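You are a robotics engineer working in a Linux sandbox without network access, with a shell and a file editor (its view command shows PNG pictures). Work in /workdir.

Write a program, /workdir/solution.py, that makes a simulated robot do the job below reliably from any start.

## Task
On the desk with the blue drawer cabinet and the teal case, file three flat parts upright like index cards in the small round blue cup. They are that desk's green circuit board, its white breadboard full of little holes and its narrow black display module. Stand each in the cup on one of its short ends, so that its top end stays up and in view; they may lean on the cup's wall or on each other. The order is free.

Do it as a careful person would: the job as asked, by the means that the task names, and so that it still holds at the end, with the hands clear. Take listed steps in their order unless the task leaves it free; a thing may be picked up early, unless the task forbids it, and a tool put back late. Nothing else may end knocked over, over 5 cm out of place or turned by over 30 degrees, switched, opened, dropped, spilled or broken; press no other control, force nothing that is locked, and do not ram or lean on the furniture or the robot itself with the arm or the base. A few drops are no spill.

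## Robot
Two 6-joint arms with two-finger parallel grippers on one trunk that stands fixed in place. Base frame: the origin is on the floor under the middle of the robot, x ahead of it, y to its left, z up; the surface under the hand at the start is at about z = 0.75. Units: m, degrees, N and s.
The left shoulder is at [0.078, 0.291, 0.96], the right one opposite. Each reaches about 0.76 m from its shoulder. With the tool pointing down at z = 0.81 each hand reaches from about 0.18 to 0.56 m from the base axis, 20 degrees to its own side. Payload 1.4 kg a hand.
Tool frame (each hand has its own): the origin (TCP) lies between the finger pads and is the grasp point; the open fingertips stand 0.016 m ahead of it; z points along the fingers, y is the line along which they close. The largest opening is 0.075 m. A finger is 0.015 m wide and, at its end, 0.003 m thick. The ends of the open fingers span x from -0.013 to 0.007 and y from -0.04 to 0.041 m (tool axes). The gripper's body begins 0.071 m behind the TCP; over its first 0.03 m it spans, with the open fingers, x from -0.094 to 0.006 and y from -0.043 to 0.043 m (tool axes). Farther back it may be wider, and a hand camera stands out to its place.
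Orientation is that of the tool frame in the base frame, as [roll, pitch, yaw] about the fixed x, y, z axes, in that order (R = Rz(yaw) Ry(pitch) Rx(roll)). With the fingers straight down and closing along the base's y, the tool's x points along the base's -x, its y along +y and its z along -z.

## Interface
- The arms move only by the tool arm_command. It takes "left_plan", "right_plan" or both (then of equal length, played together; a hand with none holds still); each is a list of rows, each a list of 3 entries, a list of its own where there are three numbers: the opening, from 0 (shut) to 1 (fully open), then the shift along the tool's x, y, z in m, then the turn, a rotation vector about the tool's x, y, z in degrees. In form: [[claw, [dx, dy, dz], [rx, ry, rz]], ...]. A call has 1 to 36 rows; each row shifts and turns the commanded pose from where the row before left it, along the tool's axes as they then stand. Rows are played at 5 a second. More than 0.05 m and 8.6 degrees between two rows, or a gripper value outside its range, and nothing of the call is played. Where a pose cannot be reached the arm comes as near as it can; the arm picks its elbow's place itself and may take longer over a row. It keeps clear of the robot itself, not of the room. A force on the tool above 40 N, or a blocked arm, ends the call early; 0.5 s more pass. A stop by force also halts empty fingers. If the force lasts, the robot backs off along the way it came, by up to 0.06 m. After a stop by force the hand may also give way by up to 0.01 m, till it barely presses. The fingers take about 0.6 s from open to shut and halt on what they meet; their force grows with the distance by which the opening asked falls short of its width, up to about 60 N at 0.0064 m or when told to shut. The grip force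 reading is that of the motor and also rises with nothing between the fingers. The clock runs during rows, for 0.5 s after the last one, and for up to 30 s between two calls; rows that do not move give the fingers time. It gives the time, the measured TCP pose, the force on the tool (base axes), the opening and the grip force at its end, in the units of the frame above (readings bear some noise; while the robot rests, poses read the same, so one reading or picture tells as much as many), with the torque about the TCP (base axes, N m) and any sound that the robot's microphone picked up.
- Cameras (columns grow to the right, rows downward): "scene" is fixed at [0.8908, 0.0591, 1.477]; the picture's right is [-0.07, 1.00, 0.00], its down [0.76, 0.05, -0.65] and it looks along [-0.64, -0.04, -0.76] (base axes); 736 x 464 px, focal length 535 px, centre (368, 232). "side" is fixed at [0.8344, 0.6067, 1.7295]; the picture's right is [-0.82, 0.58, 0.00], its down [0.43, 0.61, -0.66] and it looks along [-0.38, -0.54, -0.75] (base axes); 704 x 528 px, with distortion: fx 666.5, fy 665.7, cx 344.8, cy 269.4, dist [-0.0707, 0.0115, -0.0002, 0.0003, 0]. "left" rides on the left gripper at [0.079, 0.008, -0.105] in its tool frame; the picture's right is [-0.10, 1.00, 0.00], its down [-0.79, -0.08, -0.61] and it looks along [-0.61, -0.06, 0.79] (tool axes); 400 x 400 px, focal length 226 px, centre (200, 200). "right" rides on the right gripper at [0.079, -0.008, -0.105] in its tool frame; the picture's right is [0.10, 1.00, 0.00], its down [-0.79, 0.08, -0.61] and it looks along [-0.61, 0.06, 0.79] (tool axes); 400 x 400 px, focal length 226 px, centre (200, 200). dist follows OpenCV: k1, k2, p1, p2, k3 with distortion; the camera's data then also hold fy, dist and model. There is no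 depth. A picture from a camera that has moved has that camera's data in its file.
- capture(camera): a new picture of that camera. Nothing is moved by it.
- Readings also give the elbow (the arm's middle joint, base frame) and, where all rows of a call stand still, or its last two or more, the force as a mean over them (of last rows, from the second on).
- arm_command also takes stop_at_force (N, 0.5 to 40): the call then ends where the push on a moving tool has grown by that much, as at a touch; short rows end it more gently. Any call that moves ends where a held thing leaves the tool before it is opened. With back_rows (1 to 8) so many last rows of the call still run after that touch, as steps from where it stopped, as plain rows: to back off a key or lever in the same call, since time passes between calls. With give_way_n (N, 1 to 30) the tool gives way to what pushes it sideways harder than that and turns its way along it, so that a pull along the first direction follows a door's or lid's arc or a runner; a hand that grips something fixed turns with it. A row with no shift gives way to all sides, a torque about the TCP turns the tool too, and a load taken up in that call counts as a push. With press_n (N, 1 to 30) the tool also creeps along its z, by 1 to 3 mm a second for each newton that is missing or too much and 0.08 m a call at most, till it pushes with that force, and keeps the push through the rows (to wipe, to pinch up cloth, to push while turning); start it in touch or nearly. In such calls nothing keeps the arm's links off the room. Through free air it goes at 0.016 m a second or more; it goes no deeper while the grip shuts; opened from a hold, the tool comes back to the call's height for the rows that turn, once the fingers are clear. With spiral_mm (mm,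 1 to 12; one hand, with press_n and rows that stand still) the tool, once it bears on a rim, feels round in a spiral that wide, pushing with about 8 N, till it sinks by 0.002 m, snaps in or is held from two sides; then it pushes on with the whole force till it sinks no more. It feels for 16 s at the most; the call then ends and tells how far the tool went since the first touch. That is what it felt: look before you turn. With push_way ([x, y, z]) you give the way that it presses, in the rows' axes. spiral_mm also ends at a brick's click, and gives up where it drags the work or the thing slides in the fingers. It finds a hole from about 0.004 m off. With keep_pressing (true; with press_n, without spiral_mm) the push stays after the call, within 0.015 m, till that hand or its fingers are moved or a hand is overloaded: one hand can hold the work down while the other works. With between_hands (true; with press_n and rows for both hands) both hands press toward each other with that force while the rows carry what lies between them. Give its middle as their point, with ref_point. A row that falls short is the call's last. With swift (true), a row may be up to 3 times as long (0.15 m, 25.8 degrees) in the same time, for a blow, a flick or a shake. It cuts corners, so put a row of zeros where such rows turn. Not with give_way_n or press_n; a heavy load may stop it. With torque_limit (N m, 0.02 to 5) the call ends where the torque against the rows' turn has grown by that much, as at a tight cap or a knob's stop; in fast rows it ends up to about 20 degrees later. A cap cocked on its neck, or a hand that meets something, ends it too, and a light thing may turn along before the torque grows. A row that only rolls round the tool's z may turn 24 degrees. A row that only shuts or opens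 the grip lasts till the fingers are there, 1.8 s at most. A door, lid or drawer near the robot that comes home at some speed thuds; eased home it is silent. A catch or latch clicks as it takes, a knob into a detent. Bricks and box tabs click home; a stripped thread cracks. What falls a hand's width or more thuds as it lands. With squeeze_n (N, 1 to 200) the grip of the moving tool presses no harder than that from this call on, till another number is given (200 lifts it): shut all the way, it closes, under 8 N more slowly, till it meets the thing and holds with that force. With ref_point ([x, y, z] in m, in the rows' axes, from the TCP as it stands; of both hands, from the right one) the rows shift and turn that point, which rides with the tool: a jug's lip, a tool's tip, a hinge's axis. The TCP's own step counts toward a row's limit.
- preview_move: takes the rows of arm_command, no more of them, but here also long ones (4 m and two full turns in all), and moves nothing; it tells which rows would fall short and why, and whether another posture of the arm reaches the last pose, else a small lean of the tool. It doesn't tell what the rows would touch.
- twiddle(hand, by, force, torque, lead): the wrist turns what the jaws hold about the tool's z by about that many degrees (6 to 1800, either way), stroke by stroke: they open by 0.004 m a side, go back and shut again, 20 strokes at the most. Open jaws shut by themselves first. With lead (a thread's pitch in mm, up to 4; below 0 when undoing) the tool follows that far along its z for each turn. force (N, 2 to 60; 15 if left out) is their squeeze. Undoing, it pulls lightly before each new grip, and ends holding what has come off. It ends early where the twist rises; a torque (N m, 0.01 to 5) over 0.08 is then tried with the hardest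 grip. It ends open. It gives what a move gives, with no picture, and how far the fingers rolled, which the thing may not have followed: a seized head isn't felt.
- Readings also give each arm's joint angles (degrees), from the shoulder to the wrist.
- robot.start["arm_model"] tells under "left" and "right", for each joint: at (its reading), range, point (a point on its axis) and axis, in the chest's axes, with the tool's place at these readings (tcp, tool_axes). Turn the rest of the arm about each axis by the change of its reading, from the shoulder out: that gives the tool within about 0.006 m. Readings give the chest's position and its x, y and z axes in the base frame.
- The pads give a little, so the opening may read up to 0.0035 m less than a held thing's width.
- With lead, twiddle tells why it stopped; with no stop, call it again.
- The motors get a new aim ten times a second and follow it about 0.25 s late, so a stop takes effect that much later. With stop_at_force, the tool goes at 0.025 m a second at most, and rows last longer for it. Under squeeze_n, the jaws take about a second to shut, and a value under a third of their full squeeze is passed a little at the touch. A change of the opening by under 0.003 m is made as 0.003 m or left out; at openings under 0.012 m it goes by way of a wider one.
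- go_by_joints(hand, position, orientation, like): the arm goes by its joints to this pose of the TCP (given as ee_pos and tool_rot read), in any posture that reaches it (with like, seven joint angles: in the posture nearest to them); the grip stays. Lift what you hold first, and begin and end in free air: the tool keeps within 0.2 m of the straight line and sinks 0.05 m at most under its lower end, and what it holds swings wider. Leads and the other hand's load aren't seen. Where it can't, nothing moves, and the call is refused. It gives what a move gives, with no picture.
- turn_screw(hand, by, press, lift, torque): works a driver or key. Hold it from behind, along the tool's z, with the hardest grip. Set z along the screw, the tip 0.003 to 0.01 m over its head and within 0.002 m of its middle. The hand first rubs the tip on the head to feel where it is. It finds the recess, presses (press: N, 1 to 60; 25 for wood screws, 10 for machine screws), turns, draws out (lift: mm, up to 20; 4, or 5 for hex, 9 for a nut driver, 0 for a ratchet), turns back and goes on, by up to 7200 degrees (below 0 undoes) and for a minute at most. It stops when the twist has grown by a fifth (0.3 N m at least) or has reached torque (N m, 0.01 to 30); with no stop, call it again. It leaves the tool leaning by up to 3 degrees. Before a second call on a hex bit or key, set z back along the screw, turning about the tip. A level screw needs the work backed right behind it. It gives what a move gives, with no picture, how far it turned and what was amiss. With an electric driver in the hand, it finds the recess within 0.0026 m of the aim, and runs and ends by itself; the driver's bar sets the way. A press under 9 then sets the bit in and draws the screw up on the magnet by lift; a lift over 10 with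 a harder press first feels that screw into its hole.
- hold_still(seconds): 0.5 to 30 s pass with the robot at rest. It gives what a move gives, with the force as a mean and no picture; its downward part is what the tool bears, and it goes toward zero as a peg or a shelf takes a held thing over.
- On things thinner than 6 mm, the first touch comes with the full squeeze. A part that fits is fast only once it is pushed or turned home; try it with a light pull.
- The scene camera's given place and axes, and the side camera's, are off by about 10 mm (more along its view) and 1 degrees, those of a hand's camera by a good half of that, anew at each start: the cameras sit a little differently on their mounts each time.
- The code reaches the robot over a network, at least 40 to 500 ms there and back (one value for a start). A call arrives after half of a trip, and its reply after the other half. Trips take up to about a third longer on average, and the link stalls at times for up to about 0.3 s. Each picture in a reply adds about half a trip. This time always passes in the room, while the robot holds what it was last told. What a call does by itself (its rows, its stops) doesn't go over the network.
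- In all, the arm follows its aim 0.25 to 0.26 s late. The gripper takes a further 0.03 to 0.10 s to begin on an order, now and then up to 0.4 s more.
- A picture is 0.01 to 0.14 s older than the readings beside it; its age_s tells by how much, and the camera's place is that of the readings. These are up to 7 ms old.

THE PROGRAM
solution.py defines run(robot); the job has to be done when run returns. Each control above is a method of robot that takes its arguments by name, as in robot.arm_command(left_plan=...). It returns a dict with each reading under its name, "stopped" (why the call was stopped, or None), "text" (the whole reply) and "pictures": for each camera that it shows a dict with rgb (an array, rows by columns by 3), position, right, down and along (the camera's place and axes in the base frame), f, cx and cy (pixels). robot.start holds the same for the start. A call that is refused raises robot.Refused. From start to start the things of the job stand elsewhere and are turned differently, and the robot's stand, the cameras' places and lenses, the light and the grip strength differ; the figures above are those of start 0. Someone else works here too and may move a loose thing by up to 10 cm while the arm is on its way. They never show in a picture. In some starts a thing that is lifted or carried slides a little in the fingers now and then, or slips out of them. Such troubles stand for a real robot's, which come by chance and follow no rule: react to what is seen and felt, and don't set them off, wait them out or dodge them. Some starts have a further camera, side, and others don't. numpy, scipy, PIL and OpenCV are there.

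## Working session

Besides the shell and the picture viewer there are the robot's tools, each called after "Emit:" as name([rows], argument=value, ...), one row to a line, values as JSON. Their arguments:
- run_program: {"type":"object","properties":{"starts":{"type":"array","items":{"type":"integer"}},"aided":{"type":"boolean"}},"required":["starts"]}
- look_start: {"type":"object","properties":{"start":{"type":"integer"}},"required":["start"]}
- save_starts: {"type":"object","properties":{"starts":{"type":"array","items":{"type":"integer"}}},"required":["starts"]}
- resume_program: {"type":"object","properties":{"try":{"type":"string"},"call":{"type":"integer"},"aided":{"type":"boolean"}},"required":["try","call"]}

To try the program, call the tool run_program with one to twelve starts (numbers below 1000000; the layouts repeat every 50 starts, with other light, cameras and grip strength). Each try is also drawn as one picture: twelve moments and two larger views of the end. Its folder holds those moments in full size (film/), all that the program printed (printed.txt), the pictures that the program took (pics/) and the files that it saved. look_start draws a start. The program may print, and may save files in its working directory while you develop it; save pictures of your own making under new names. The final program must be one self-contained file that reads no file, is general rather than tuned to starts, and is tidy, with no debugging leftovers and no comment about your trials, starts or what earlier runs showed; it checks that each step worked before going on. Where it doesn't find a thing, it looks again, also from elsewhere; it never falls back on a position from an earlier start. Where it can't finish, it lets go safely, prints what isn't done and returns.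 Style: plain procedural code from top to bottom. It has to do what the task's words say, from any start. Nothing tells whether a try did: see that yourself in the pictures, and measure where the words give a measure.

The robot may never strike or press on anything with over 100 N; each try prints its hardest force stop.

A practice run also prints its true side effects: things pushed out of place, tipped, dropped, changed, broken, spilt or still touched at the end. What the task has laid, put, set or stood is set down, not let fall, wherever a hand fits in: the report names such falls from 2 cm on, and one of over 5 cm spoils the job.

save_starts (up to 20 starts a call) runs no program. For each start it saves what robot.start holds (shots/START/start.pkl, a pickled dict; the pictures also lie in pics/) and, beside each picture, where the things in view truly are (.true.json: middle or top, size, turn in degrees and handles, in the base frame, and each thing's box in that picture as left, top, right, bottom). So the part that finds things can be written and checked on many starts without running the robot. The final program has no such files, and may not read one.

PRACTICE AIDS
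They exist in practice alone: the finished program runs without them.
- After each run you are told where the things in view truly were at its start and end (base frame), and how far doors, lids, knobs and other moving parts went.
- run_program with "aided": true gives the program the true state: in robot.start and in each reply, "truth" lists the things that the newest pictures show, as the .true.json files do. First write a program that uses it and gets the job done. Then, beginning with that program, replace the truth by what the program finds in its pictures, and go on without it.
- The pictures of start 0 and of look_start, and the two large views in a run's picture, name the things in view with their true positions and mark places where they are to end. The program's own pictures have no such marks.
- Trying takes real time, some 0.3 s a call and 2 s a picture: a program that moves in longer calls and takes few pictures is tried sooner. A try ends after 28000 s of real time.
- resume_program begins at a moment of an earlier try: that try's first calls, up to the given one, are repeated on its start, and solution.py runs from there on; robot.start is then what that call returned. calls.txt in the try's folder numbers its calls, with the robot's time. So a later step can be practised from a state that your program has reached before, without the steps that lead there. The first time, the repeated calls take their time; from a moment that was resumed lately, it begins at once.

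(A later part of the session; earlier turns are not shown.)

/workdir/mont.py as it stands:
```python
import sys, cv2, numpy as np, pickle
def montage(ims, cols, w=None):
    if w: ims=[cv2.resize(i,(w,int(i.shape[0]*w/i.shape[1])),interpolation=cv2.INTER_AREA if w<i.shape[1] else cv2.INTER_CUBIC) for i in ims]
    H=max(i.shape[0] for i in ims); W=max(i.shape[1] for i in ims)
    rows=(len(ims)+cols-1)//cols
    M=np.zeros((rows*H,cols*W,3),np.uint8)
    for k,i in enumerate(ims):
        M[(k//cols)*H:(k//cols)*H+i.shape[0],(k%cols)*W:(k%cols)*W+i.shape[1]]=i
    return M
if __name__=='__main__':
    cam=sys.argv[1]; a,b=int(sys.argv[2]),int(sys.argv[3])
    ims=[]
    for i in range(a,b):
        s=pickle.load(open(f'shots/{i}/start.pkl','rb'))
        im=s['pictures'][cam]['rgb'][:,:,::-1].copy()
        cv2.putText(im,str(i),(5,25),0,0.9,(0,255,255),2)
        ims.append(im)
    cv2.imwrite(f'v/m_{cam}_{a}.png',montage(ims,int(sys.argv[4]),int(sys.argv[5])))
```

```bash
cd /workdir; cat src/b_vision.py
```

```text
# ---------------------------------------------------------------- what the things look like

BRIGHT = np.array([1.0, 1.0, 1.0]) / 3
GREEN = np.array([-0.9, 0.6, -0.2])
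BLUE = np.array([-0.5, -0.5, 1.0])

# "outlines" are convex point sets, each with the colour that is stronger inside than outside.
HOLE_FIELDS = [rectangle(0.0768, width, 0.009, y) for width, y in
               [(0.005, -0.0219), (0.013, -0.0086), (0.013, 0.0086), (0.005, 0.0219)]]
PARTS = {
    "display module": dict(
        size=(0.080, 0.036, 0.010), face=0.006, colour=BRIGHT, blur=0.0006, contrast=0.6, border=0.008, wash=0.02, yaw_step=10,
        outlines=[(np.vstack([rectangle(0.080, 0.036, 0.0008), rectangle(0.0715, 0.026, 0.010)]), -BRIGHT),
                  (rectangle(0.065, 0.016, 0.010), BRIGHT)]),
    "breadboard": dict(
        size=(0.083, 0.0545, 0.009), face=0.009, colour=BRIGHT, blur=0.0012, contrast=0.1, border=0.0, wash=0.006, yaw_step=4,
        outlines=[(rectangle(0.083, 0.0545, 0.009), BRIGHT)] + [(field, -BRIGHT) for field in HOLE_FIELDS]),
    "circuit board": dict(
        size=(0.070, 0.045, 0.010), face=0.002, colour=GREEN, blur=0.0006, contrast=0.12, border=0.010, yaw_step=10,
        outlines=[(rectangle(0.070, 0.045, 0.0012), GREEN)]),
}
BREADBOARD_HOLES = dict(PARTS["breadboard"], border=0.006, wash=0.03, spacing=0.0027,
                        outlines=[(field, -BRIGHT) for field in HOLE_FIELDS])
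CUP_RADIUS, CUP_BORE, CUP_HEIGHT, CUP_FLOOR = 0.040, 0.0357, 0.060, 0.004
CUP = dict(blur=0.0006, outlines=[(np.vstack([circle(CUP_RADIUS, CUP_HEIGHT), circle(0.036, 0.0)]), BLUE)])

# A finger's outline as its hand camera sees it (tool frame, y counted outward from the pad).
FINGER = np.array([[-37.7, 0, -25.7], [-16.4, 0, -0.9], [-4.0, 0, 13.1], [6.8, 0, 13.6],
                   [6.1, 2.8, 11.5], [6.7, 6.8, -13.8], [7.9, 27.5, -66.3]]) / 1000
FULL_OPENING = 0.075


def finger_lines(opening):
    finger = FINGER + [0, opening / 2, 0]
    return finger, finger[::-1] * [1, -1, 1]


def box_corners(name):
    length, width, thickness = PARTS[name]["size"]
    return np.vstack([rectangle(length, width, 0.0), rectangle(length, width, thickness)])


# ---------------------------------------------------------------- pictures

def make_view(picture):
    axes = np.column_stack([picture["right"], picture["down"], picture["along"]])
    return dict(rgb=picture["rgb"].astype(np.float32), hidden=np.zeros(picture["rgb"].shape[:2], np.uint8),
                camera=pose_of(picture["position"], Rotation.from_matrix(axes).as_matrix()),
                focal=np.array([picture["f"], picture.get("fy", picture["f"])]),
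                centre=np.array([picture["cx"], picture["cy"]]) - 0.5, dist=picture.get("dist"))


def seen_from(view, frame):
    """The same view for points that are given in this frame."""
    return dict(view, camera=inverse(frame) @ view["camera"])


def project(view, points):
    """Pixel places of points; far outside the picture for points behind the camera."""
    local = carry(inverse(view["camera"]), points)
    xy = np.where(local[..., 2:] > 0.01, local[..., :2] / np.maximum(local[..., 2:], 0.01), 9.0)
    if view["dist"] is not None:
        r2 = np.minimum((xy ** 2).sum(-1, keepdims=True), 1.0)
        xy = xy * (1 + view["dist"][0] * r2 + view["dist"][1] * r2 ** 2)
    return xy * view["focal"] + view["centre"]


def sample(image, px):
    return cv2.remap(image, px.astype(np.float32), None, cv2.INTER_LINEAR, borderMode=cv2.BORDER_REPLICATE)


def visible(view, px):
    height, width = view["hidden"].shape
    columns, rows = np.clip(px[..., 0], 0, width - 1).astype(int), np.clip(px[..., 1], 0, height - 1).astype(int)
    return (px > 1).all(-1) & (px < [width - 2, height - 2]).all(-1) & (view["hidden"][rows, columns] == 0)


def hiding(view, polygon):
    """The same view with the inside of this pixel polygon left out of account."""
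    hidden = view["hidden"].copy()
    corners = [np.clip(polygon, -2000, 2000).round().astype(np.int32)]
    cv2.fillPoly(hidden, corners, 1)
    cv2.polylines(hidden, corners, True, 1, 5)
    return dict(view, hidden=hidden)


def hiding_solid(view, points):
    return hiding(view, cv2.convexHull(project(view, points).astype(np.float32))[:, 0])


def hiding_cup_wall(view, cup):
    """The same view with the cup's near wall left out of account, for looking at what stands inside."""
    facing = cup @ pose_of(rotation=turn("z", heading_of(carry(inverse(cup), view["camera"][:3, 3])) - 90))
    wall = np.vstack([circle(CUP_RADIUS, CUP_HEIGHT)[:25], circle(CUP_RADIUS, -0.02)[24::-1]])
    return hiding(view, project(view, carry(facing, wall)))


def appearance(view, name, pose):
    """The view and the shape by which to know a thing at about this pose.

    Close up, the breadboard is known by its holes alone, which neither shadows nor a white ground can hide."""
    scale = view["focal"][0] / distance(view["camera"], pose)
    if name != "breadboard" or scale < 1150:
        return view, CUP if name == "cup" else PARTS[name]
    grey = cv2.GaussianBlur(view["rgb"].mean(2), (0, 0), 0.6) + 8
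    filled = cv2.morphologyEx(grey, cv2.MORPH_CLOSE, np.ones((1 + 2 * int(0.0011 * scale + 0.5),) * 2))
    return dict(view, rgb=np.dstack([400 * np.maximum(grey / filled, 0.7) - 200] * 3)), BREADBOARD_HOLES


def outline_points(view, shape, pose):
    """Points along the shape's outlines as this view sees them: place, direction and inner colour."""
    lines = list(shape.get("lines", []))
    for corners, colour in shape.get("outlines", []):
        ring = cv2.convexHull(project(view, carry(pose, corners)).astype(np.float32), returnPoints=False)[:, 0]
        lines.append((corners[np.append(ring, ring[0])], colour))
    points, directions, colours = [], [], []
    for corners, colour in lines:
        for a, b in zip(corners, corners[1:]):
            length = np.linalg.norm(b - a)
            count = int(round(length / shape.get("spacing", 0.004)))
            for i in range(count):
                points.append(a + (b - a) * (i + 0.5) / count)
                directions.append((b - a) / length)
                colours.append(colour)
    return np.reshape(points, (-1, 3)), np.reshape(directions, (-1, 3)), np.reshape(colours, (-1, 3))


def outward_normals(along):
    normal = np.column_stack([-along[:, 1], along[:, 0]])
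    return normal / (np.linalg.norm(normal, axis=1, keepdims=True) + 1e-9)


def find_edges(view, points, directions, colours, blur, reach):
    """Look across each outline point for its colour step. Gives pixel, normal, contrast and visibility."""
    px = project(view, points)
    along = project(view, points + 0.001 * directions) - px
    normal = outward_normals(along)
    scale = view["focal"][0] / np.linalg.norm(points.mean(0) - view["camera"][:3, 3])
    sigma, reach = max(0.8, blur * scale), max(1.5, reach * scale)
    steps = np.arange(-np.ceil(2 * reach + 6 * sigma), np.ceil(2 * reach + 6 * sigma) + 1) / 2
    strip = np.mean([sample(view["rgb"], (px + k * along)[:, None] + steps[None, :, None] * normal[:, None])
                     for k in (-1.7, -0.85, 0, 0.85, 1.7)], axis=0)
    rise = gaussian_filter1d((strip * colours[:, None]).sum(-1), 2 * sigma, axis=1, order=1) * 5 * sigma
    rise /= gaussian_filter1d(strip.mean(-1), 8 * sigma, axis=1) + 15
    peak = (rise >= np.roll(rise, 1, 1)) & (rise > np.roll(rise, -1, 1)) & (np.abs(steps) <= reach)
    best = np.clip(np.argmax(np.where(peak, rise * (1 - 0.5 * (steps / reach) ** 2), -9), 1), 1, len(steps) - 2)
    i = np.arange(len(px))
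    before, top, after = rise[i, best - 1], rise[i, best], rise[i, best + 1]
    shift = steps[best] + np.clip(0.25 * (after - before) / np.maximum(2 * top - before - after, 1e-6), -0.25, 0.25)
    seen = visible(view, px + 2 * sigma * normal) & visible(view, px - 2 * sigma * normal)
    return px + shift[:, None] * normal, normal, np.where(peak[i, best] & seen, np.maximum(top, 0), 0), seen


def fit_pose(view, shape, guess, spread, start=None, reaches=(0.006, 0.004, 0.002, 0.001, 0.001)):
    """Fit a shape's pose to the picture's edges.

    spread tells how far the guess may be off along (m) and about (degrees) its own axes.
    Gives the pose and the share of the outline that the picture bears out."""
    view = seen_from(view, guess)
    weight = 1 / (np.array(spread, float) * [1, 1, 1, *[np.pi / 180] * 3]) ** 2
    pose = np.eye(4) if start is None else inverse(guess) @ start
    for reach in reaches:
        points, directions, colours = outline_points(view, shape, pose)
        if len(points) < 8 or distance(pose, view["camera"]) < 0.03:
            return guess, 0.0
        edge, normal, contrast, seen = find_edges(view, carry(pose, points), directions @ pose[:3, :3].T, colours,
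                                                  shape["blur"], reach)
        if (contrast > 0).sum() < 8:
            return guess, 0.0
        trust = np.minimum(contrast / np.median(contrast[contrast > 0]), 1) ** 2
        reach_px = reach * view["focal"][0] / distance(pose, view["camera"])
        for slack in np.linspace(max(0.5, 0.7 * reach_px), max(0.5, 0.15 * reach_px), 4):
            placed = carry(pose, points)
            px = project(view, placed)
            miss = ((edge - px) * normal).sum(1)
            motions = list(np.eye(3)) + [np.cross(axis, placed - pose[:3, 3]) for axis in np.eye(3)]
            slopes = np.array([((project(view, placed + 1e-4 * m) - px) * normal).sum(1) for m in motions]) / 1e-4
            weighted = slopes * trust / (1 + (miss / slack) ** 2) ** 2 / slack ** 2
            off = np.concatenate([pose[:3, 3], Rotation.from_matrix(pose[:3, :3]).as_rotvec()])
            step = np.linalg.solve(weighted @ slopes.T + np.diag(weight), weighted @ miss - weight * off)
            pose = pose_of(pose[:3, 3] + step[:3], Rotation.from_rotvec(step[3:]).as_matrix() @ pose[:3, :3])
    borne_out = (np.abs(miss) < 1.0) & (contrast > 0.02) & (trust > 0.1)
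    return guess @ pose, float(borne_out.sum() / max(seen.sum(), 0.4 * len(seen)))


def fit_fingers(view, opening):
    """Where the fingers are, in a view given in the tool frame, and how clearly they show."""
    shape = dict(blur=0.0005, spacing=0.0035, lines=[(line, -BRIGHT) for line in finger_lines(opening)])
    points, directions, _ = outline_points(view, shape, np.eye(4))
    shade = np.log(cv2.GaussianBlur(view["rgb"].mean(2), (0, 0), 1.5) + 10)
    slope = np.dstack([cv2.Sobel(shade, -1, 1, 0), cv2.Sobel(shade, -1, 0, 1)]) / 8
    normal = outward_normals(project(view, points + 0.001 * directions) - project(view, points))
    across, deep = np.arange(-0.014, 0.015, 0.0015), np.arange(-0.024, 0.025, 0.0025)
    shifts = np.stack(np.meshgrid(across, across, deep), -1).reshape(-1, 3) @ view["camera"][:3, :3].T
    scores = np.tanh(-(sample(slope, project(view, points + shifts[:, None])) * normal).sum(-1) / 0.08).mean(1)
    pose, support = fit_pose(view, shape, np.eye(4), (0.007, 0.007, 0.007, 0.4, 0.4, 0.4),
                             start=pose_of(shifts[np.argmax(scores)]), reaches=(0.002, 0.0015, 0.001))
    return pose, support * float(scores.max())


# ---------------------------------------------------------------- finding things on the desk

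WORK_AREA = ((0.52, -0.05), (0.36, 0.42))  # middle and half sizes
MAP_CELL = 0.002
SURE, LIKELY = 0.38, 0.22  # certainties of a sighting


def desk_grid(area, cell, height=0.0):
    xs, ys = [np.arange(middle - half, middle + half, cell) for middle, half in zip(*area)]
    return np.stack(np.broadcast_arrays(xs[:, None], ys[None, :], DESK + height), -1)


def peaks(score, grid, count):
    """Grid indices of the best scores that lie apart from each other."""
    score, found = score.copy(), []
    for _ in range(count):
        found.append(np.unravel_index(np.argmax(score), score.shape))
        score[np.linalg.norm(grid - grid[found[-1]], axis=-1) < 0.025] = -9
    return found


def cup_candidates(view, area, count=3):
    """Places where a blue patch of the cup's size and shape has something else all around it."""
    rgb = cv2.GaussianBlur(view["rgb"], (0, 0), 1.0)
    blue = np.clip(((rgb[..., 2] - rgb[..., :2].max(-1)) / (rgb[..., 2] + 10) - 0.2) / 0.2, 0, 1)
    grid = desk_grid(area, 0.004)
    away = (grid - view["camera"][:3, 3]) * [1, 1, 0]
    away /= np.linalg.norm(away, axis=-1, keepdims=True) + 1e-9
    aside = np.cross(UP, away)
    score = np.zeros(grid.shape[:2])
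    for x, y, _ in circle(1.0, 0.0, 12):
        for z in [0.0] * int(x < 0.1) + [CUP_HEIGHT] * int(x > -0.1):
            inner, outer = [project(view, grid + r * (x * away + y * aside) + z * UP) for r in (0.03, 0.048)]
            score += (sample(blue, inner) - sample(blue, outer)) * visible(view, inner) * visible(view, outer) / 14
    return [(float(score[i]), on_desk(grid[i])) for i in peaks(score, grid, count)]


def pattern(shape, yaw, cell):
    """What a part looks like from above at this yaw, and the window in which that holds."""
    half = np.array(shape["size"][:2]) / 2 + shape["border"]
    reach = int(np.hypot(*half) / cell) + 1
    steps = np.arange(-reach, reach + 1) * cell
    xy = np.stack(np.meshgrid(steps, steps, indexing="ij"), -1) @ turn("z", yaw)[:2, :2]
    image = np.zeros(xy.shape[:2], np.float32)
    for corners, colour in shape["outlines"]:
        depth = np.minimum(xy - corners[:, :2].min(0), corners[:, :2].max(0) - xy).min(-1)
        image += np.clip(depth / (1.5 * cell) + 0.5, 0, 1) * np.sign(colour @ shape["colour"])
    window = (np.abs(xy) < half - 0.0005).all(-1).astype(np.float32)
    image = (image - (image * window).sum() / window.sum()) * window
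    return image / np.sqrt((image ** 2).sum() * window.sum()), window / window.sum()


def desk_picture(view, grid, blur):
    """The picture laid out on the grid, as logarithms balanced to a grey desk, and where it shows."""
    px = project(view, grid)
    seen = visible(view, px)
    scale = view["focal"][0] / np.linalg.norm(grid.mean((0, 1)) - view["camera"][:3, 3])
    colours = np.log(sample(cv2.GaussianBlur(view["rgb"], (0, 0), max(0.6, blur * scale)), px) + 15)
    whiteness = colours.min(-1) * seen
    palest = whiteness >= np.percentile(whiteness, 100 - 30 * seen.mean())
    return colours - np.median(colours[palest], axis=0), seen


def part_candidates(view, shape, area, count=6, cell=0.0015):
    """The poses on the desk that look most like this part, each with its likeness."""
    grid = desk_grid(area, cell, shape["face"])
    colours, seen = desk_picture(view, grid, shape["blur"])
    if shape["colour"] is GREEN:
        image = np.maximum(colours[..., 1] - np.maximum(colours[..., 0], colours[..., 2]), 0)
    else:
        shade, wash = colours.mean(-1) * seen, shape["wash"] / cell
        image = shade - cv2.GaussianBlur(shade, (0, 0), wash) / (cv2.GaussianBlur(np.float32(seen), (0, 0), wash) + 1e-6)
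    image = np.tanh(image / shape["contrast"]) * seen
    best, best_yaw = np.zeros_like(image), np.zeros_like(image)
    for yaw in range(0, 180, shape["yaw_step"]):
        kernel, window = pattern(shape, yaw, cell)
        spread = cv2.filter2D(image ** 2, -1, window) - cv2.filter2D(image, -1, window) ** 2
        likeness = cv2.filter2D(image, -1, kernel) / np.sqrt(np.maximum(spread, 0) + 0.04)
        best_yaw[likeness > best] = yaw
        best = np.maximum(best, likeness)
    return [(float(best[i]), on_desk(grid[i], best_yaw[i])) for i in peaks(best * seen, grid, count)]


def sightings(view, name, area, plane=np.eye(4), lifts=(0.0, 0.015, -0.015)):
    """Where a thing may be in this view, as (certainty, pose), the surest first.

    plane moves the desk to where this camera finds it; lifts are further heights to try."""
    view, shape = appearance(view, name, plane @ on_desk(area[0]))
    found = []
    for lift in lifts:
        frame = plane @ pose_of(lift * UP)
        level = seen_from(view, frame)
        for likeness, guess in cup_candidates(level, area) if name == "cup" else part_candidates(level, shape, area):
            if likeness > 0.25:
                pose, support = fit_pose(view, shape, frame @ guess, (0.02, 0.02, 0.015, 4, 4, 10))
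                found.append((likeness * support, pose))
        if any(certainty > SURE for certainty, _ in found):
            break
    return sorted(found, key=lambda sighting: -sighting[0])


def clutter_map(view):
    """Likely height of what lies on each map cell; whatever isn't plain desk counts as clutter."""
    colours, seen = desk_picture(view, desk_grid(WORK_AREA, MAP_CELL), 0.0005)
    slope = np.hypot(cv2.Sobel(colours, -1, 1, 0), cv2.Sobel(colours, -1, 0, 1)).max(-1) / 8
    odd = (slope > 0.07) | (np.ptp(colours, axis=-1) > 0.45) | (colours.mean(-1) < -1.5)
    odd = cv2.morphologyEx(np.uint8(odd & seen), cv2.MORPH_CLOSE, np.ones((5, 5)))
    _, regions = cv2.connectedComponents(np.uint8(seen & (odd == 0)), connectivity=4)
    desk = regions == 1 + np.argmax(np.bincount(regions.ravel(), minlength=2)[1:])
    within = np.zeros_like(odd)
    if desk.any():
        cv2.fillPoly(within, [cv2.convexHull(cv2.findNonZero(np.uint8(desk)))], 1)
    solid = cv2.morphologyEx(np.uint8(seen & ~desk) & within, cv2.MORPH_OPEN, np.ones((6, 6)))
    kinds = [solid > 0, ~seen | (within == 0), ~desk | (slope > 0.04)]
    return np.select(kinds, [0.03, 0.008, 0.0015], 0.0).astype(np.float32)
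```

```bash
cd /workdir; cat dev.py; cat sh.py; cat ld.py; ls runs; ls runs/009_start34 | head -100
```

```text
# ================================================================ development hooks
import pickle as _pickle, time as _time, traceback as _tb, sys as _sys, builtins as _bi
np.set_printoptions(precision=1, suppress=True, linewidth=190)
_D = dict(n=0, rig=None, truth=None, log=[], fits=[], pic=None, tag='', out=[], steps='')
def _log(*a):
    _D['out'].append(' '.join(str(x) for x in a))
    open('log.txt', 'w').write('\n'.join(_D['out']) + '\n')
def print(*a):
    _log('!!', _t(), '#%d' % _D['n'], *a); _bi.print('#%d' % _D['n'], *[str(x)[:110] for x in a])
_NAMES = {'breadboard': 'breadboard', 'circuit board': 'controller board', 'display module': 'display module', 'cup': 'sorting cup'}
def _t(): return '[%5.1f]' % _D['rig']['readings']['t'] if _D['rig'] else '[]'
def _truth(name):
    c = [t for t in _D['truth'] or [] if t['name'] == _NAMES[name] and not (name == 'circuit board' and t['centre'][0] == 0.46 and t['centre'][1] < -0.25)]
    return c[0] if c else None
def _p(T): return '%s%s' % (T[:3, 3] * 1000, turn_between(np.eye(4), T))
def _flush():
    v = _D['pic']
    if v is None: return
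    im = np.ascontiguousarray((255 * (v['rgb'][:, :, ::-1] / 255) ** 0.75).astype(np.uint8))
    k = 1.5 if im.shape[0] == 400 else 1.0
    im = cv2.resize(im, None, fx=k, fy=k, interpolation=cv2.INTER_CUBIC)
    best = {}
    for key, px, sup in _D['fits']:
        if sup >= best.get(key, (0, -1))[1]: best[key] = (px, sup)
    for j, (key, (px, sup)) in enumerate(best.items()):
        for q in px:
            if np.abs(q).max() < 2000: cv2.circle(im, tuple(int(round(x)) for x in (q + 0.5) * k - 0.5), 1, (0, 255, 255) if key != 'fingers' else (255, 0, 255), -1)
        cv2.putText(im, '%s %.2f' % (key, sup), (4, im.shape[0] - 8 - 20 * j), 0, 0.6, (0, 255, 255), 1)
    cv2.putText(im, _D['tag'], (4, im.shape[0] - 90), 0, 0.7, (0, 255, 0), 2)
    cv2.imwrite('d%03d.jpg' % _D['n'], im, [1, 85]); _D['fits'] = []; _D['pic'] = None
def capture(rig, camera):
    _flush(); _D['rig'] = rig; _D['n'] += 1
    r = rig['robot'].capture(camera=camera); pic = r['pictures'][camera]
    if r.get('truth'): _D['truth'] = r['truth']
    f = _sys._getframe(1); f = f.f_back if f.f_code.co_name == 'hand_view' else f
    _D['tag'] = '%d %s %s' % (_D['n'], camera, f.f_code.co_name)
    v = make_view(pic); _D['pic'] = v
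    _D['log'].append(dict(n=_D['n'], tag=_D['tag'], cam=camera, pic=dict(pic, rgb=cv2.imencode('.png', pic['rgb'])[1]), truth=r.get('truth'), held=rig['held'] and dict(rig['held']), mount=rig['mount'], fingers=dict(rig['fingers']), calls=[],
                          r={k: x for k, x in rig['readings'].items() if k not in ('pictures', 'truth', 'text', 'arm_model')}))
    return v
def _note(*a):
    if _D['log']: _D['log'][-1]['calls'].append(a)
_fit = fit_pose
def fit_pose(view, shape, guess, *a, **k):
    pose, sup = _fit(view, shape, guess, *a, **k)
    key = 'cup' if shape is CUP else 'breadboard' if shape is BREADBOARD_HOLES else ([n for n, s in PARTS.items() if s['outlines'] is shape.get('outlines')] or ['fingers' if 'outlines' not in shape else 'other'])[0]
    if _D['pic'] is not None: _D['fits'].append((key, project(view, carry(pose, outline_points(view, shape, pose)[0])), sup))
    who = _sys._getframe(1).f_code.co_name
    if key != 'cup' and _sys._getframe(2).f_code.co_name == 'shows_in_cup':
        _log(_t(), '   #%d %s fit %s %.2f change %s' % (_D['n'], who, key, sup, _p(inverse(guess) @ pose))); _note('fit', key, guess, pose, sup)
    return pose, sup
def _wrap(name, after=None, before=None):
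    f = globals()[name]
    def g(*a, **k):
        s = before(*a, **k) if before else None
        r = f(*a, **k)
        if after: after(r, s, *a, **k)
        return r
    globals()[name] = g
def _true(name):
    t = _truth(name)
    return '' if t is None else 'TRUE %s yaw %s tilt %s' % (t['centre'], t.get('yaw'), t.get('tilt'))
_wrap('survey', lambda r, s, rig, name, *a, **k: _log(_t(), 'survey #%d' % _D['n'], name, r[0], (r[1][:2, 3] * 1000).round(), round(heading_of(r[1][:3, 0])), _true(name)))
_wrap('choose_filing', lambda r, s, cup, *a: _log('filing', r['hand'], r['tilts'], round(r['way'] - bearing(r['hand'], cup))))
def _step(r, s, h, name, pose, *a):
    _D['steps'] += ' %s:%s%s' % (name[0], r['kind'][0], '' if r['hand'] == 'right' else 'L')
    _log('STEP', r['kind'], r['hand'], '%.1f' % r['cost'], 'q', solve_arm(r['hand'], r['tool'])[0].round(), 'lean %.0f' % np.degrees(np.arccos(-r['tool'][2, 2])), 'to', (r['target'][:2, 3] * 1000).round() if 'target' in r else '')
_wrap('choose_step', _step)
def _find(r, s, view, name, exp, *a, **k):
    if _sys._getframe(2).f_code.co_name != 'check_hold':
        _log(_t(), '   #%d find %.2f' % (_D['n'], r[0]), _p(inverse(exp) @ r[1]), 'sup %.2f' % max([f[2] for f in _D['fits'] if f[0] != 'fingers'] or [0])); _note('find', name, exp, r)
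_wrap('find_part', _find)
def _hold(r, s, rig, view):
    h = rig['held']; tip = carry(inverse(h['pose']), FINGER_TIPS[1]) * 1000
    _log(_t(), '   #%d hold change' % _D['n'], _p(inverse(s) @ h['pose']), 'sup %.2f' % max(f[2] for f in _D['fits'] if f[0] == h['name']), 'w', opening_now(rig, h['hand']), 'tip', tip)
_wrap('check_hold', _hold, lambda rig, view: rig['held']['pose'])
_cv = cup_views
def cup_views(rig, cup, *a, **k):
    for v, p in _cv(rig, cup, *a, **k):
        _log(_t(), '   #%d cup' % _D['n'], p[:3, 3] * 1000, 'axis', np.degrees(p[:2, 2]), 'sup %.2f' % max(f[2] for f in _D['fits'] if f[0] == 'cup'), _true('cup')); _note('cup', p)
        yield v, p
def _track(r, s, rig, cup, view):
    h = rig['held']; rel = '' if h is None else 'lean %.1f' % np.degrees(np.arcsin(abs((inverse(cup['pose']) @ view['tool'] @ h['pose'])[2, 2])))
    t = h and _truth(h['name'])
    _log(_t(), '   #%d track %.2f' % (_D['n'], max(f[2] for f in _D['fits'] if f[0] == 'cup')), _p(inverse(s) @ cup['pose']), rel, 'true %d' % (90 - t['tilt']) if t else ''); _note('track', s, cup['pose'])
_wrap('track_cup', _track, lambda rig, cup, view: cup['pose'])
_gl = glide
def glide(rig, hand, goal, *a, **k):
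    b = (tool_now(rig, hand)[:3, 3] - goal[:3, 3]) * 1000
    _gl(rig, hand, goal, *a, **k)
    open('glides.txt', 'a').write('%s #%d %s %s -> %s F %s\n' % (_t(), _D['n'], _sys._getframe(1).f_code.co_name, b, (tool_now(rig, hand)[:3, 3] - goal[:3, 3]) * 1000, rig['readings'][hand + '_wrist_force']))
_wrap('touch_down', lambda r, s, rig, hand, goal, *a, **k: _log(_t(), '   touch off', (tool_now(rig, hand)[:3, 3] - goal[:3, 3]) * 1000, turn_between(goal, tool_now(rig, hand)), 'F', rig['readings'][hand + '_wrist_force']))
_wrap('set_fingers', lambda r, s, rig, hand, *a, **k: _log(_t(), '   fingers', opening_now(rig, hand), 'moved', (tool_now(rig, hand)[:3, 3] - s[:3, 3]) * 1000), lambda rig, hand, *a, **k: tool_now(rig, hand))
def _after_follow(r, s, rig, hand, *a, **k):
    for l in rig['readings'].get('text', '').split('\n'):
        if any(w in l for w in ('sound', 'heard', 'short', 'reach', 'thud')): _log(_t(), '   TEXT', l[:160])
_wrap('follow', _after_follow)
_wrap('file_part', lambda r, s, *a, **k: _log(_t(), 'FILED', *[n + ' ' + _true(n) for n in PARTS if _truth(n) and _truth(n).get('tilt', 0) > 30]))
_run = run
def run(robot):
    t0 = _time.process_time()
    try: _run(robot)
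    except Exception: _log(_tb.format_exc()); _bi.print(_tb.format_exc()[-600:])
    finally:
        _flush(); _pickle.dump(_D['log'], open('log.pkl', 'wb'))
        if _D['rig']: print(_D['steps'], 'cpu %.0f' % (_time.process_time() - t0), {h: round(f[1], 2) for h, f in _D['rig']['fingers'].items()})
import sys,cv2
from mont import montage
# sh.py cols width run:n,n,n ...
ims=[]
for a in sys.argv[3:]:
    r,ns=a.split(':')
    for n in ns.split(','):
        for k in (range(int(n.split('-')[0]),int(n.split('-')[1])+1) if '-' in n else [int(n)]):
            im=cv2.imread(f'runs/{r}/d{k:03d}.jpg')
            if im is not None: ims.append(im[:420] if im.shape[0]==600 and 0 else im)
cv2.imwrite('v/a.png',montage(ims,int(sys.argv[1]),int(sys.argv[2])))
from core import *
import core,pickle
np.set_printoptions(precision=1,suppress=True,linewidth=190)
def load(run): return {e['n']:e for e in pickle.load(open(f'runs/{run}/log.pkl','rb'))}
def view_of(e):
    pic=dict(e['pic'],rgb=cv2.imdecode(e['pic']['rgb'],1))
    if e['cam'] in('scene','side'): return make_view(pic)
    rig=dict(readings=e['r'],held=e['held'],mount=e['mount'],fingers=dict(e['fingers']))
    old=core.capture; core.capture=lambda r,c: make_view(pic); v=hand_view(rig,e['cam']); core.capture=old; return v
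NM={'breadboard':'breadboard','circuit board':'controller board','display module':'display module','cup':'sorting cup'}
def true_pose(e,name):
    t=[t for t in e['truth'] if t['name']==NM[name] and not(name=='circuit board' and t['centre'][1]<-0.3)][0]; return on_desk(t['centre'],t['yaw'])
def draw(v,shape,P,k=2.5,half=80,txt='',rgb=None):
    c=project(v,P[:3,3]).astype(int); x0,y0=np.clip(c-half,0,np.array(v['rgb'].shape[1::-1])-2*half); rgb=v['rgb'] if rgb is None else rgb
    im=cv2.resize((255*(np.clip(rgb,0,255)[y0:y0+2*half,x0:x0+2*half,::-1]/255)**0.7).astype(np.uint8),None,fx=k,fy=k,interpolation=cv2.INTER_CUBIC)
    for q in project(v,carry(P,outline_points(v,shape,P)[0])): cv2.circle(im,tuple(map(int,((q-[x0,y0]+0.5)*k-0.5).round())),1,(0,0,255),-1)
    cv2.putText(im,txt,(3,18),0,.6,(255,0,0),2); return im
003_start0
004_start8
005_start13
005_start16
005_start2
005_start27
006_start0
006_start18
007_start0
007_start18
007_start2
007_start3
008_start0
008_start18
008_start2
009_start1
009_start10
009_start18
009_start34
calls.txt
d001.jpg
d002.jpg
d003.jpg
d004.jpg
d005.jpg
d006.jpg
d007.jpg
d008.jpg
d009.jpg
d010.jpg
d011.jpg
d012.jpg
d013.jpg
d014.jpg
d015.jpg
d016.jpg
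d017.jpg
d018.jpg
d019.jpg
d020.jpg
d021.jpg
d022.jpg
d023.jpg
d024.jpg
d025.jpg
d026.jpg
d027.jpg
d028.jpg
d029.jpg
d030.jpg
d031.jpg
d032.jpg
d033.jpg
d034.jpg
d035.jpg
d036.jpg
d037.jpg
d038.jpg
d039.jpg
d040.jpg
d041.jpg
d042.jpg
d043.jpg
d044.jpg
d045.jpg
d046.jpg
d047.jpg
d048.jpg
d049.jpg
d050.jpg
d051.jpg
d052.jpg
d053.jpg
d054.jpg
d055.jpg
d056.jpg
d057.jpg
d058.jpg
d059.jpg
d060.jpg
d061.jpg
d062.jpg
d063.jpg
d064.jpg
d065.jpg
d066.jpg
d067.jpg
d068.jpg
d069.jpg
d070.jpg
d071.jpg
d072.jpg
d073.jpg
d074.jpg
d075.jpg
d076.jpg
d077.jpg
d078.jpg
d079.jpg
d080.jpg
d081.jpg
d082.jpg
d083.jpg
d084.jpg
d085.jpg
d086.jpg
d087.jpg
d088.jpg
d089.jpg
d090.jpg
d091.jpg
d092.jpg
d093.jpg
d094.jpg
d095.jpg
d096.jpg
d097.jpg
d098.jpg
d099.jpg
```

```bash
cd /workdir; cut -c1-190 runs/009_start34/log.txt | sed -n 1,400p | awk 'NR>=1' | grep -n "" | sed -n 1,175p | cut -c1-170
```

```text
1:[ 13.1] survey #1 cup scene [710. -20.] 1 
2:filing right [5] 0
3:[ 25.9]    #2 cup [697.2  -1.8 755.9] axis [-1.   0.3] sup 0.91 TRUE [0.694, -0.004, 0.78] yaw -44.0 tilt 0
4:!! [ 25.9] #2 display module: things lie elsewhere than on the map
5:[ 36.8] survey #3 cup scene [697.  -2.] 2 
6:filing right [5] 0
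7:[ 49.5]    #4 cup [693.3   0.2 757.6] axis [-0.5  0.8] sup 0.95 TRUE [0.694, -0.004, 0.78] yaw -44.0 tilt 0
8:[ 60.4] survey #5 display module scene [654. -98.] 12 TRUE [0.657, -0.099, 0.755] yaw -169.0 tilt 0
9:STEP move right 2.8 q [20. 70. 50. 23. -5. -6.] lean 38 to [ 460. -120.]
10:[ 74.8]    #6 find 0.61 [14.1  2.4 -7.4][ 3.  -0.7  0.2] sup 0.78
11:[ 83.2]    #7 find 0.51 [-9.6 -1.5 11. ][ 0.6 -0.1  0.5] sup 0.88
12:[ 88.7]    #8 find 0.61 [-0.2 -2.9 -0.5][-0.1 -0.1 -0.2] sup 0.87
13:[ 91.8]    #9 find 0.61 [-0.1  0.1  0.1][ 0.1 -0.1  0. ] sup 0.88
14:[ 97.5]    touch off [ 1.3  0.5 -1. ] [-0.2 -0.3  0. ] F [-1.8, 0.0, 3.2]
15:[ 97.5]    #10 find 0.40 [ 0.7 -0.3 -1.6][-0.9  0.8 -0.3] sup 0.72
16:[100.8]    fingers 0.035 moved [1.9 0.3 0.3]
17:[103.9]    #11 hold change [-3.2  0.4  0.6][-0.3  1.1 -0.2] sup 0.75 w 0.035 tip [ 3.9 -0.4 -0.6]
18:[112.0]    #12 hold change [-0.2  0.1  0.1][ 0.7 -0.1 -0.1] sup 0.72 w 0.035 tip [ 4.1 -0.4 -0.7]
19:[121.2]    touch off [ 2.5  1.4 -6.2] [-0.5 -0.3  0.3] F [-4.0, -2.4, 2.6]
20:[124.2]    fingers 0.0479 moved [1.2 0.  0.1]
21:[136.2] survey #13 display module scene [ 472. -116.] 144 TRUE [0.47, -0.124, 0.755] yaw 144.0 tilt 0
22:STEP file right 0.5 q [ 15.  66.  53.  64.   4. -52.] lean 5 to 
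23:[150.3]    #14 find 0.62 [ -0.2   2.6 -10.4][2.8 1.1 0.5] sup 0.71
24:[154.6]    #15 find 0.69 [-12.7 -48.6  10.1][-0.9 -1.   0.9] sup 1.00
25:!! [154.6] #15 display module: it is no longer where it was
26:[157.7]    fingers 0.0687 moved [ 0.3 -0.5  0.6]
27:[173.7] survey #16 display module scene [513. -84.] 144 TRUE [0.511, -0.091, 0.755] yaw 144.0 tilt 0
28:STEP file right 0.5 q [ 35.  55.  74.  49.  -5. 109.] lean 5 to 
29:[186.8]    #17 find 0.81 [ 7.3 -0.3 -7.5][-4.7 -4.7  0.9] sup 0.96
30:[195.2]    #18 find 0.67 [-3.3  3.2  3.7][-1.8 -3.4 -0.5] sup 0.90
31:[198.2]    #19 find 0.66 [-1.3  0.2  0.9][-0.2  2.   0.2] sup 0.92
32:[203.4]    #20 find 0.66 [ 2.  -1.4  0.9][-0.  -0.1  0.2] sup 0.94
33:[213.6]    touch off [ 0.5 -0.1  1.1] [ 0.1 -0.  -0.1] F [-1.5, -0.4, 3.7]
34:[213.6]    #21 find 0.53 [-1.9  1.5 -0.5][-0.1  1.1 -0. ] sup 0.92
35:[217.0]    fingers 0.035 moved [-1.3 -1.4 -0.6]
36:[220.1]    #22 hold change [ 0.8  0.4 -4.4][-0.5 -2.7  0. ] sup 0.93 w 0.035 tip [24.  -0.5  3.7]
37:[229.7]    #23 hold change [-0.2  0.1  0.2][ 0.1  1.1 -0.1] sup 0.88 w 0.035 tip [-23.9   0.3   3.1]
38:[229.7]    #23 track 0.58 [ 3.2 -4.4 -1.2][ 0.7 -0.2  0. ] lean 14.7 true 16
39:[235.8]    #24 hold change [0.1 0.  0.2][ 0.  -0.4  0. ] sup 0.87 w 0.035 tip [-24.    0.3   3. ]
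40:[235.8]    #24 track 0.61 [-0.4 -0.4  1.9][ 0.4 -1.1  0. ] lean 18.3 true 19
41:[238.7]    #25 hold change [ 0.  -0.   0.1][-0.  -0.2  0. ] sup 0.86 w 0.035 tip [-24.    0.4   3. ]
42:[238.7]    #25 track 0.42 [-0.3 -0.1 -0.6][ 0.3 -0.1  0. ] lean 16.1 true 16
43:[244.3]    #26 track 0.83 [-0.2 -0.4 -1. ][-0.2 -0.6 -0. ] lean 16.8 true 16
44:[248.3]    #27 track 0.95 [0.  0.1 0. ][-0.4 -0.7 -0. ] lean 16.5 true 15
45:[253.6]    #28 track 0.78 [-1.   2.   1.8][ 0.   0.4 -0. ] lean 15.7 true 15
46:[258.6]    #29 track 0.80 [0.3 1.1 0.7][-0.   0.2 -0. ] lean 16.2 true 15
47:[263.6]    #30 track 0.85 [-0.1 -0.   0. ][ 0.1  0.1 -0. ] lean 15.7 true 15
48:[273.4]    touch off [ 1.5  1.  -1.5] [-0.1 -0.7 -0. ] F [0.0, -0.5, 1.8]
49:[276.5]    fingers 0.0479 moved [-0.2 -0.2 -0.4]
50:[280.4]    #31 track 0.76 [ 3.8  0.4 -1.5][ 0.2 -0.5 -0. ]  
51:[280.4]    #31 <genexpr> fit display module 0.80 change [ 0.5 -0.4 -1.6][-0.2 -1.9  0.3]
52:[280.4] FILED display module TRUE [0.713, 0.005, 0.794] yaw 25.0 tilt 72
53:[289.6] survey #32 breadboard scene [ 696. -190.] 146 TRUE [0.691, -0.192, 0.754] yaw 146.0 tilt 0
54:STEP drag right 4.4 q [15. 65. 66.  9. -4. 86.] lean 40 to [ 607. -206.]
55:[302.9]    #33 find 0.49 [4.3 1.4 7. ][0.9 0.5 0.7] sup 0.90
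56:[309.9]    #34 find 0.47 [-5.4  7.4  7.4][4.6 0.6 0.4] sup 0.90
57:[313.0]    #35 find 0.38 [ 0.7 -0.1 -0.3][ 0.5 -0.3  0.1] sup 0.84
58:[321.0]    touch off [  1.   -0.1 -10. ] [ 0.3  0.1 -0. ] F [-4.1, -1.6, 1.6]
59:[340.9] survey #36 breadboard scene [ 594. -208.] 148 TRUE [0.598, -0.212, 0.754] yaw 148.0 tilt 0
60:STEP move right 2.5 q [ 13.  60.  64.  36. -19. -42.] lean 28 to [ 460. -145.]
61:[356.2]    #37 find 0.43 [-2.  -0.2  6.9][ 0.7  2.8 -0.1] sup 0.78
62:[364.5]    #38 find 0.46 [-0.9 -1.3 -5.1][-1.1 -0.2  1.2] sup 0.87
63:[370.1]    #39 find 0.52 [-2.4  2.6  0.1][-0.2 -0.3 -0.4] sup 0.95
64:[372.0]    #40 find 0.55 [-0.   0.2 -0. ][ 0.   0.2 -0. ] sup 0.93
65:[378.8]    touch off [-1.2 -0.1 -2.3] [ 0.3  0.3 -0.2] F [-8.1, -2.0, 3.9]
66:[378.8]    #41 find 0.53 [ 0.8 -1.2 -0.6][ 0.1 -0.   0.2] sup 0.90
67:[382.4]    fingers 0.0541 moved [6.3 0.8 1.4]
68:[385.5]    #42 hold change [4.2 0.  0.9][ 0.3 -0.2  0.3] sup 0.90 w 0.0541 tip [-3.9 -0.  -0.9]
69:[391.6]    #43 hold change [ 0.2 -0.1 -0.1][-0.1 -0.3  0.1] sup 0.86 w 0.0541 tip [-4.1  0.1 -0.8]
70:[401.3]    touch off [ 2.2 -0.8 -4.7] [-0.4 -0.3  0.3] F [-2.2, -0.5, 5.6]
71:[404.2]    fingers 0.0663 moved [-1.1 -0.3 -1.1]
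72:[415.5] survey #44 breadboard scene [ 455. -147.] 141 TRUE [0.463, -0.156, 0.754] yaw 141.0 tilt 0
73:STEP file right 0.5 q [ 12.  59.  67.  57.   4. -50.] lean 5 to 
74:[427.8]    #45 find 0.41 [-7.4 -1.5  3.7][-0.2  1.3  0.3] sup 0.75
75:[435.6]    #46 find 0.55 [ 5.2  2.2 -0.5][-1.4 -0.8  0.5] sup 0.88
76:[439.9]    #47 find 0.53 [-1.9  0.5 -0.1][-0.8 -0.4 -0.1] sup 0.87
77:[441.8]    #48 find 0.59 [-0.   0.2  0.1][ 0.2  0.  -0. ] sup 0.88
78:[450.9]    touch off [ 1.   0.1 -1.6] [-0.1  0.1 -0.1] F [-0.4, -0.6, 3.8]
79:[450.9]    #49 find 0.67 [-6.1  0.5 -1.4][-0.   0.4 -0. ] sup 1.00
80:[454.4]    fingers 0.0541 moved [-0.7 -0.9 -0.6]
81:[457.3]    #50 hold change [-0.1 -0.3  1. ][ 0.2  0.6 -0.3] sup 0.96 w 0.0541 tip [-17.4   0.2  -0.7]
82:[465.7]    #51 hold change [-0.5  0.1 -4.5][0.2 8.1 0.1] sup 0.96 w 0.0541 tip [-17.2   0.1   1.4]
83:[465.7]    #51 track 0.54 [ 0.4  1.9 -0. ][-0.4 -0.2 -0. ] lean 7.9 true 7
84:[469.6]    #52 hold change [-0.   0.   0.1][ 0.1  0.5 -0.1] sup 0.94 w 0.0541 tip [-17.2   0.    1.2]
85:[469.6]    #52 track 0.54 [-2.4 -1.1 -1.6][ 0.3  0.6 -0. ] lean 14.9 true 15
86:[475.2]    #53 track 0.80 [ 0.6 -3.1  0.8][ 0.3 -0.3  0. ] lean 16.5 true 16
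87:[480.2]    #54 track 0.83 [ 0.3 -0.1  1.2][-0.  -0.3  0. ] lean 16.5 true 16
88:!! [483.3] #54 breadboard: something is in the hand's way
89:[493.2]    #55 hold change [-0.4 -0.1 -2.4][-0.3  4.  -0. ] sup 0.97 w 0.0541 tip [-17.    0.1   2.4]
90:[501.8]    touch off [ 1.8  0.6 -1.6] [-0.4 -0.3  0.2] F [5.6, 1.3, 2.2]
91:[505.2]    fingers 0.066 moved [-0.2  0.4  0.2]
92:[510.1]    fingers 0.0751 moved [-0.2  0.3  0. ]
93:[526.8] survey #56 breadboard scene [ 465. -149.] 141 TRUE [0.465, -0.154, 0.754] yaw 141.0 tilt 0
94:STEP file right 0.5 q [ 32.  41. 101.  36.  -5. 109.] lean 5 to 
95:[536.2]    #57 find 0.40 [ 4.1 -4.1  0.4][-2.4 -2.8  1. ] sup 0.84
96:[544.8]    #58 find 0.75 [-2.7  2.6 -0.3][-1.8 -1.6 -0.2] sup 1.00
97:[550.2]    #59 find 0.66 [-1.3  0.7 -0.2][-0.   0.1 -0.1] sup 0.96
98:[553.2]    #60 find 0.67 [-0.3 -0.   0.4][-1.   0.4  0. ] sup 0.95
99:[558.9]    touch off [-0.4 -0.6 -1.2] [-0.1 -0.1 -0. ] F [-5.2, -2.0, 4.9]
100:[558.9]    #61 find 0.60 [ 0.3  0.5 -0.5][ 1.4 -0.3  0.1] sup 0.89
101:[562.3]    fingers 0.0544 moved [-0.2 -0.6 -0.6]
102:[565.2]    #62 hold change [-0.1 -0.2  0.1][ 1.3 -0.2  0.9] sup 0.91 w 0.0544 tip [24.2 -0.2  0.3]
103:[575.4]    #63 hold change [ 0.4 -0.1 -1.3][ 0.7  1.9 -0.5] sup 0.95 w 0.0541 tip [-24.7   0.1   0.8]
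104:[575.4]    #63 track 0.35 [ 1.1 -0.   0.1][-0.5 -0.1 -0. ] lean 14.2 true 13
105:[580.5]    #64 hold change [-0.  0.  0.][ 0.   0.3 -0. ] sup 0.93 w 0.0541 tip [-24.7   0.1   0.6]
106:[580.5]    #64 track 0.35 [-1.5  0.8 -1.4][ 0.3  0.2 -0. ] lean 15.6 true 15
107:[586.1]    #65 track 0.71 [-0.6  0.8  0.2][0.2 0.1 0. ] lean 16.0 true 15
108:[589.2]    #66 track 0.91 [-0.3 -0.9  0.3][-0.3 -0.5 -0. ] lean 16.1 true 15
109:[591.0]    #67 track 0.85 [-0.8 -0.7  1.3][-0.2  0.3 -0. ] lean 15.9 true 15
110:[596.2]    touch off [ 0.4  0.3 -2. ] [ 0.1 -0.3  0.1] F [-6.6, -2.9, 3.0]
111:[599.1]    fingers 0.0663 moved [ 0.  -0.1  0. ]
112:[603.0]    #68 track 0.64 [ 4.   3.4 -0.5][ 0.2 -0.4 -0. ]  
113:[603.0]    #68 <genexpr> fit breadboard 0.79 change [-0.1  1.   1.9][-0.7  1.2 -0.2]
114:[603.0] FILED display module TRUE [0.714, 0.005, 0.794] yaw 24.0 tilt 73 breadboard TRUE [0.705, 0.0, 0.796] yaw 24.0 tilt 73
115:[611.6] survey #69 circuit board scene [537. 104.] 52 TRUE [0.535, 0.082, 0.755] yaw -127.0 tilt 0
116:STEP move right 2.8 q [39. 69. 50. 23.  8. 11.] lean 38 to [435. -70.]
117:[624.7]    #70 find 0.64 [-8.3 -4.4 -1. ][ 0.8 -1.4  1.2] sup 0.86
118:[632.8]    #71 find 0.46 [-7.7 -4.6  6.9][ 0.4 -1.5 -0.1] sup 0.78
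119:[638.1]    #72 find 0.59 [-0.4 -0.7  0.7][-0.  -0.2 -0.1] sup 0.81
120:[648.3]    touch off [-0.   0.1 -3.3] [-0.1  0.2  0. ] F [-7.9, -5.3, 4.4]
121:[648.3]    #73 find 0.61 [-1.2 -0.2 -1.3][ 0.4 -0.2  0.4] sup 0.90
122:[651.5]    fingers 0.0449 moved [2.5 1.7 0.3]
123:[654.6]    #74 hold change [-2.4  0.2  1.1][ 0.1  0.3 -0.2] sup 1.00 w 0.0449 tip [ 4.  -0.1 -1.1]
124:[661.4]    #75 hold change [-0.8  0.1  0.3][-0.3  0.1  0.1] sup 0.80 w 0.0449 tip [ 4.8 -0.2 -1.4]
125:[670.4]    touch off [ 1.8  0.8 -6.1] [ 0.5 -0.5 -0.1] F [1.8, 0.9, 1.8]
126:[673.3]    fingers 0.0571 moved [-0.1 -0.4 -0.2]
127:[685.4] survey #76 circuit board scene [425. -83.] 89 TRUE [0.429, -0.09, 0.755] yaw -90.0 tilt 0
128:STEP file right 0.5 q [  20.   40.  103.   35.    5. -110.] lean 5 to 
129:[693.0]    #77 find 0.66 [ 0.9 -3.1 -4.3][-0.  -1.7  0.9] sup 0.86
130:[698.8]    #78 find 0.57 [-1.6  1.5  6.4][-0.5 -3.5  0.4] sup 0.79
131:[704.1]    #79 find 0.60 [-2.3 -1.1  1.1][-0.2 -0.3 -0.2] sup 0.79
132:[709.2]    #80 find 0.60 [-0.4 -0.4  0.8][-0.1 -0.3 -0.1] sup 0.79
133:[715.8]    touch off [1.4 0.5 0.7] [-0.1  0.2 -0.1] F [-0.1, -1.0, 3.2]
134:[715.8]    #81 find 0.60 [ 1.   1.3 -0.7][0.1 0.1 0.2] sup 0.79
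135:[719.4]    fingers 0.0452 moved [0.7 0.4 0. ]
136:[722.4]    #82 hold change [ 0.3  0.4 -1. ][-0.3 -0.5  0.9] sup 0.76 w 0.0452 tip [-20.3  -0.    1.7]
137:[731.4]    #83 hold change [-0.7 -0.2 -2.1][ 0.7  3.5 -0.6] sup 0.73 w 0.0452 tip [-19.8   0.    2.6]
138:[731.4]    #83 track 0.71 [ 0.3  0.9 -1.6][-0.1 -0.  -0. ] lean 12.3 true 8
139:[735.0]    #84 hold change [0.1 0.1 0.1][ 0.2  0.2 -0.1] sup 0.76 w 0.0452 tip [-19.9  -0.1   2.4]
140:[735.0]    #84 track 0.64 [-2.2 -1.2  0.3][ 0.3  0.4 -0. ] lean 15.2 true 11
141:[738.0]    #85 track 0.80 [-0.  -3.3  0.3][-0.2 -0.3 -0. ] lean 16.5 true 12
142:[741.0]    #86 track 0.77 [-0.2 -0.2 -0.7][ 0.3 -0.4  0. ] lean 16.4 true 12
143:[746.4]    #87 track 0.84 [-1.4  0.2  1.8][-0.3  0.1 -0. ] lean 16.2 true 11
144:[751.4]    #88 track 0.79 [-0.3  2.7  0.9][-0.1 -0.2 -0. ] lean 15.9 true 10
145:[755.3]    #89 track 0.80 [ 0.5  0.4 -0.4][0.  0.4 0. ] lean 15.1 true 10
146:[759.3]    touch off [ 0.5  0.5 15.9] [ 0.  -0.4  0. ] F [-6.5, -3.5, 1.4]
147:!! [759.3] #89 circuit board: it doesn't go down to the cup's floor
148:[772.4]    #90 hold change [ 3.  -0.5 -1.1][-1.1 -0.7 -0.5] sup 0.82 w 0.0449 tip [-22.9   0.2   3.8]
149:[780.4]    touch off [ 1.6  1.5 -1.8] [-0.4  0.4 -0.1] F [-3.9, -0.6, 2.8]
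150:[783.1]    fingers 0.0568 moved [-1.5 -0.7 -0.4]
151:[787.8]    fingers 0.069 moved [ 0.2 -0.1  0.1]
152:[798.1] survey #91 circuit board scene [425. -78.] 87 TRUE [0.427, -0.085, 0.755] yaw -92.0 tilt 0
153:STEP file right 0.5 q [40. 60. 64. 59. -4. 47.] lean 5 to 
154:[809.5]    #92 find 0.67 [ 3.2  2.4 -8.1][-0.6 -1.6  0.9] sup 0.86
155:[817.3]    #93 find 0.58 [-5.5 -1.5  6.9][ 0.6  0.6 -0. ] sup 0.84
156:[822.6]    #94 find 0.63 [-0.4  0.2  0.1][ 0.4 -0.1  0. ] sup 0.84
157:[828.2]    touch off [-0.1 -0.3  0.7] [-0.1  0.2  0. ] F [-4.9, -3.6, 3.7]
158:[828.2]    #95 find 0.62 [-0.8 -0.3 -0.1][-1.4 -0.5  0.1] sup 0.83
159:[831.6]    fingers 0.0452 moved [ 1.3  0.6 -0.2]
160:[834.5]    #96 hold change [-0.5  0.6 -1.3][ 0.1  0.3 -0.6] sup 0.92 w 0.0452 tip [21.9 -0.4  1.8]
161:[843.3]    #97 hold change [ 0.5  0.3 -2.2][0.1 3.9 0.2] sup 0.86 w 0.0449 tip [-22.6   0.2   2.6]
162:[843.3]    #97 track 0.67 [ 2.9 -2.  -2.2][-0.2  0.1 -0. ] lean 12.1 true 8
163:[847.0]    #98 hold change [0.1 0.2 0.5][-0.1 -0.7  0.1] sup 0.86 w 0.0449 tip [-22.7   0.    2.3]
164:[847.0]    #98 track 0.54 [-2.1 -0.6  0.7][0.7 0.1 0. ] lean 15.9 true 12
165:[852.5]    #99 track 0.83 [-2.   1.1  1.2][-0.1 -0.3  0. ] lean 15.2 true 11
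166:[857.7]    #100 track 0.80 [-5.   5.1  2.9][ 0.7 -0.8 -0. ] lean 13.8 true 11
167:[862.7]    #101 track 0.45 [-5.4  8.1 -0.2][ 0.2 -0.2 -0. ] lean 9.3 true 10
168:!! [866.0] #101 circuit board: something is in the hand's way
169:[876.7]    #102 hold change [-0.  -0.2 -0.8][-0.1  0.   0.3] sup 0.88 w 0.0449 tip [-22.7   0.3   3.1]
170:[885.9]    touch off [-0.  -1.1 -5.4] [0.1 0.7 0.1] F [1.8, 2.2, 3.9]
171:[888.8]    fingers 0.0571 moved [3.4 0.6 0.5]
172:[893.7]    fingers 0.069 moved [0.7 1.  1.3]
173:[908.5] survey #103 circuit board scene [423. -77.] 87 TRUE [0.427, -0.088, 0.755] yaw -93.0 tilt 0
174:STEP file right 0.5 q [40. 60. 64. 59. -4. 47.] lean 5 to 
175:[919.9]    #104 find 0.66 [-0.3  0.2 -8.1][-0.6 -1.6  1. ] sup 0.86
```

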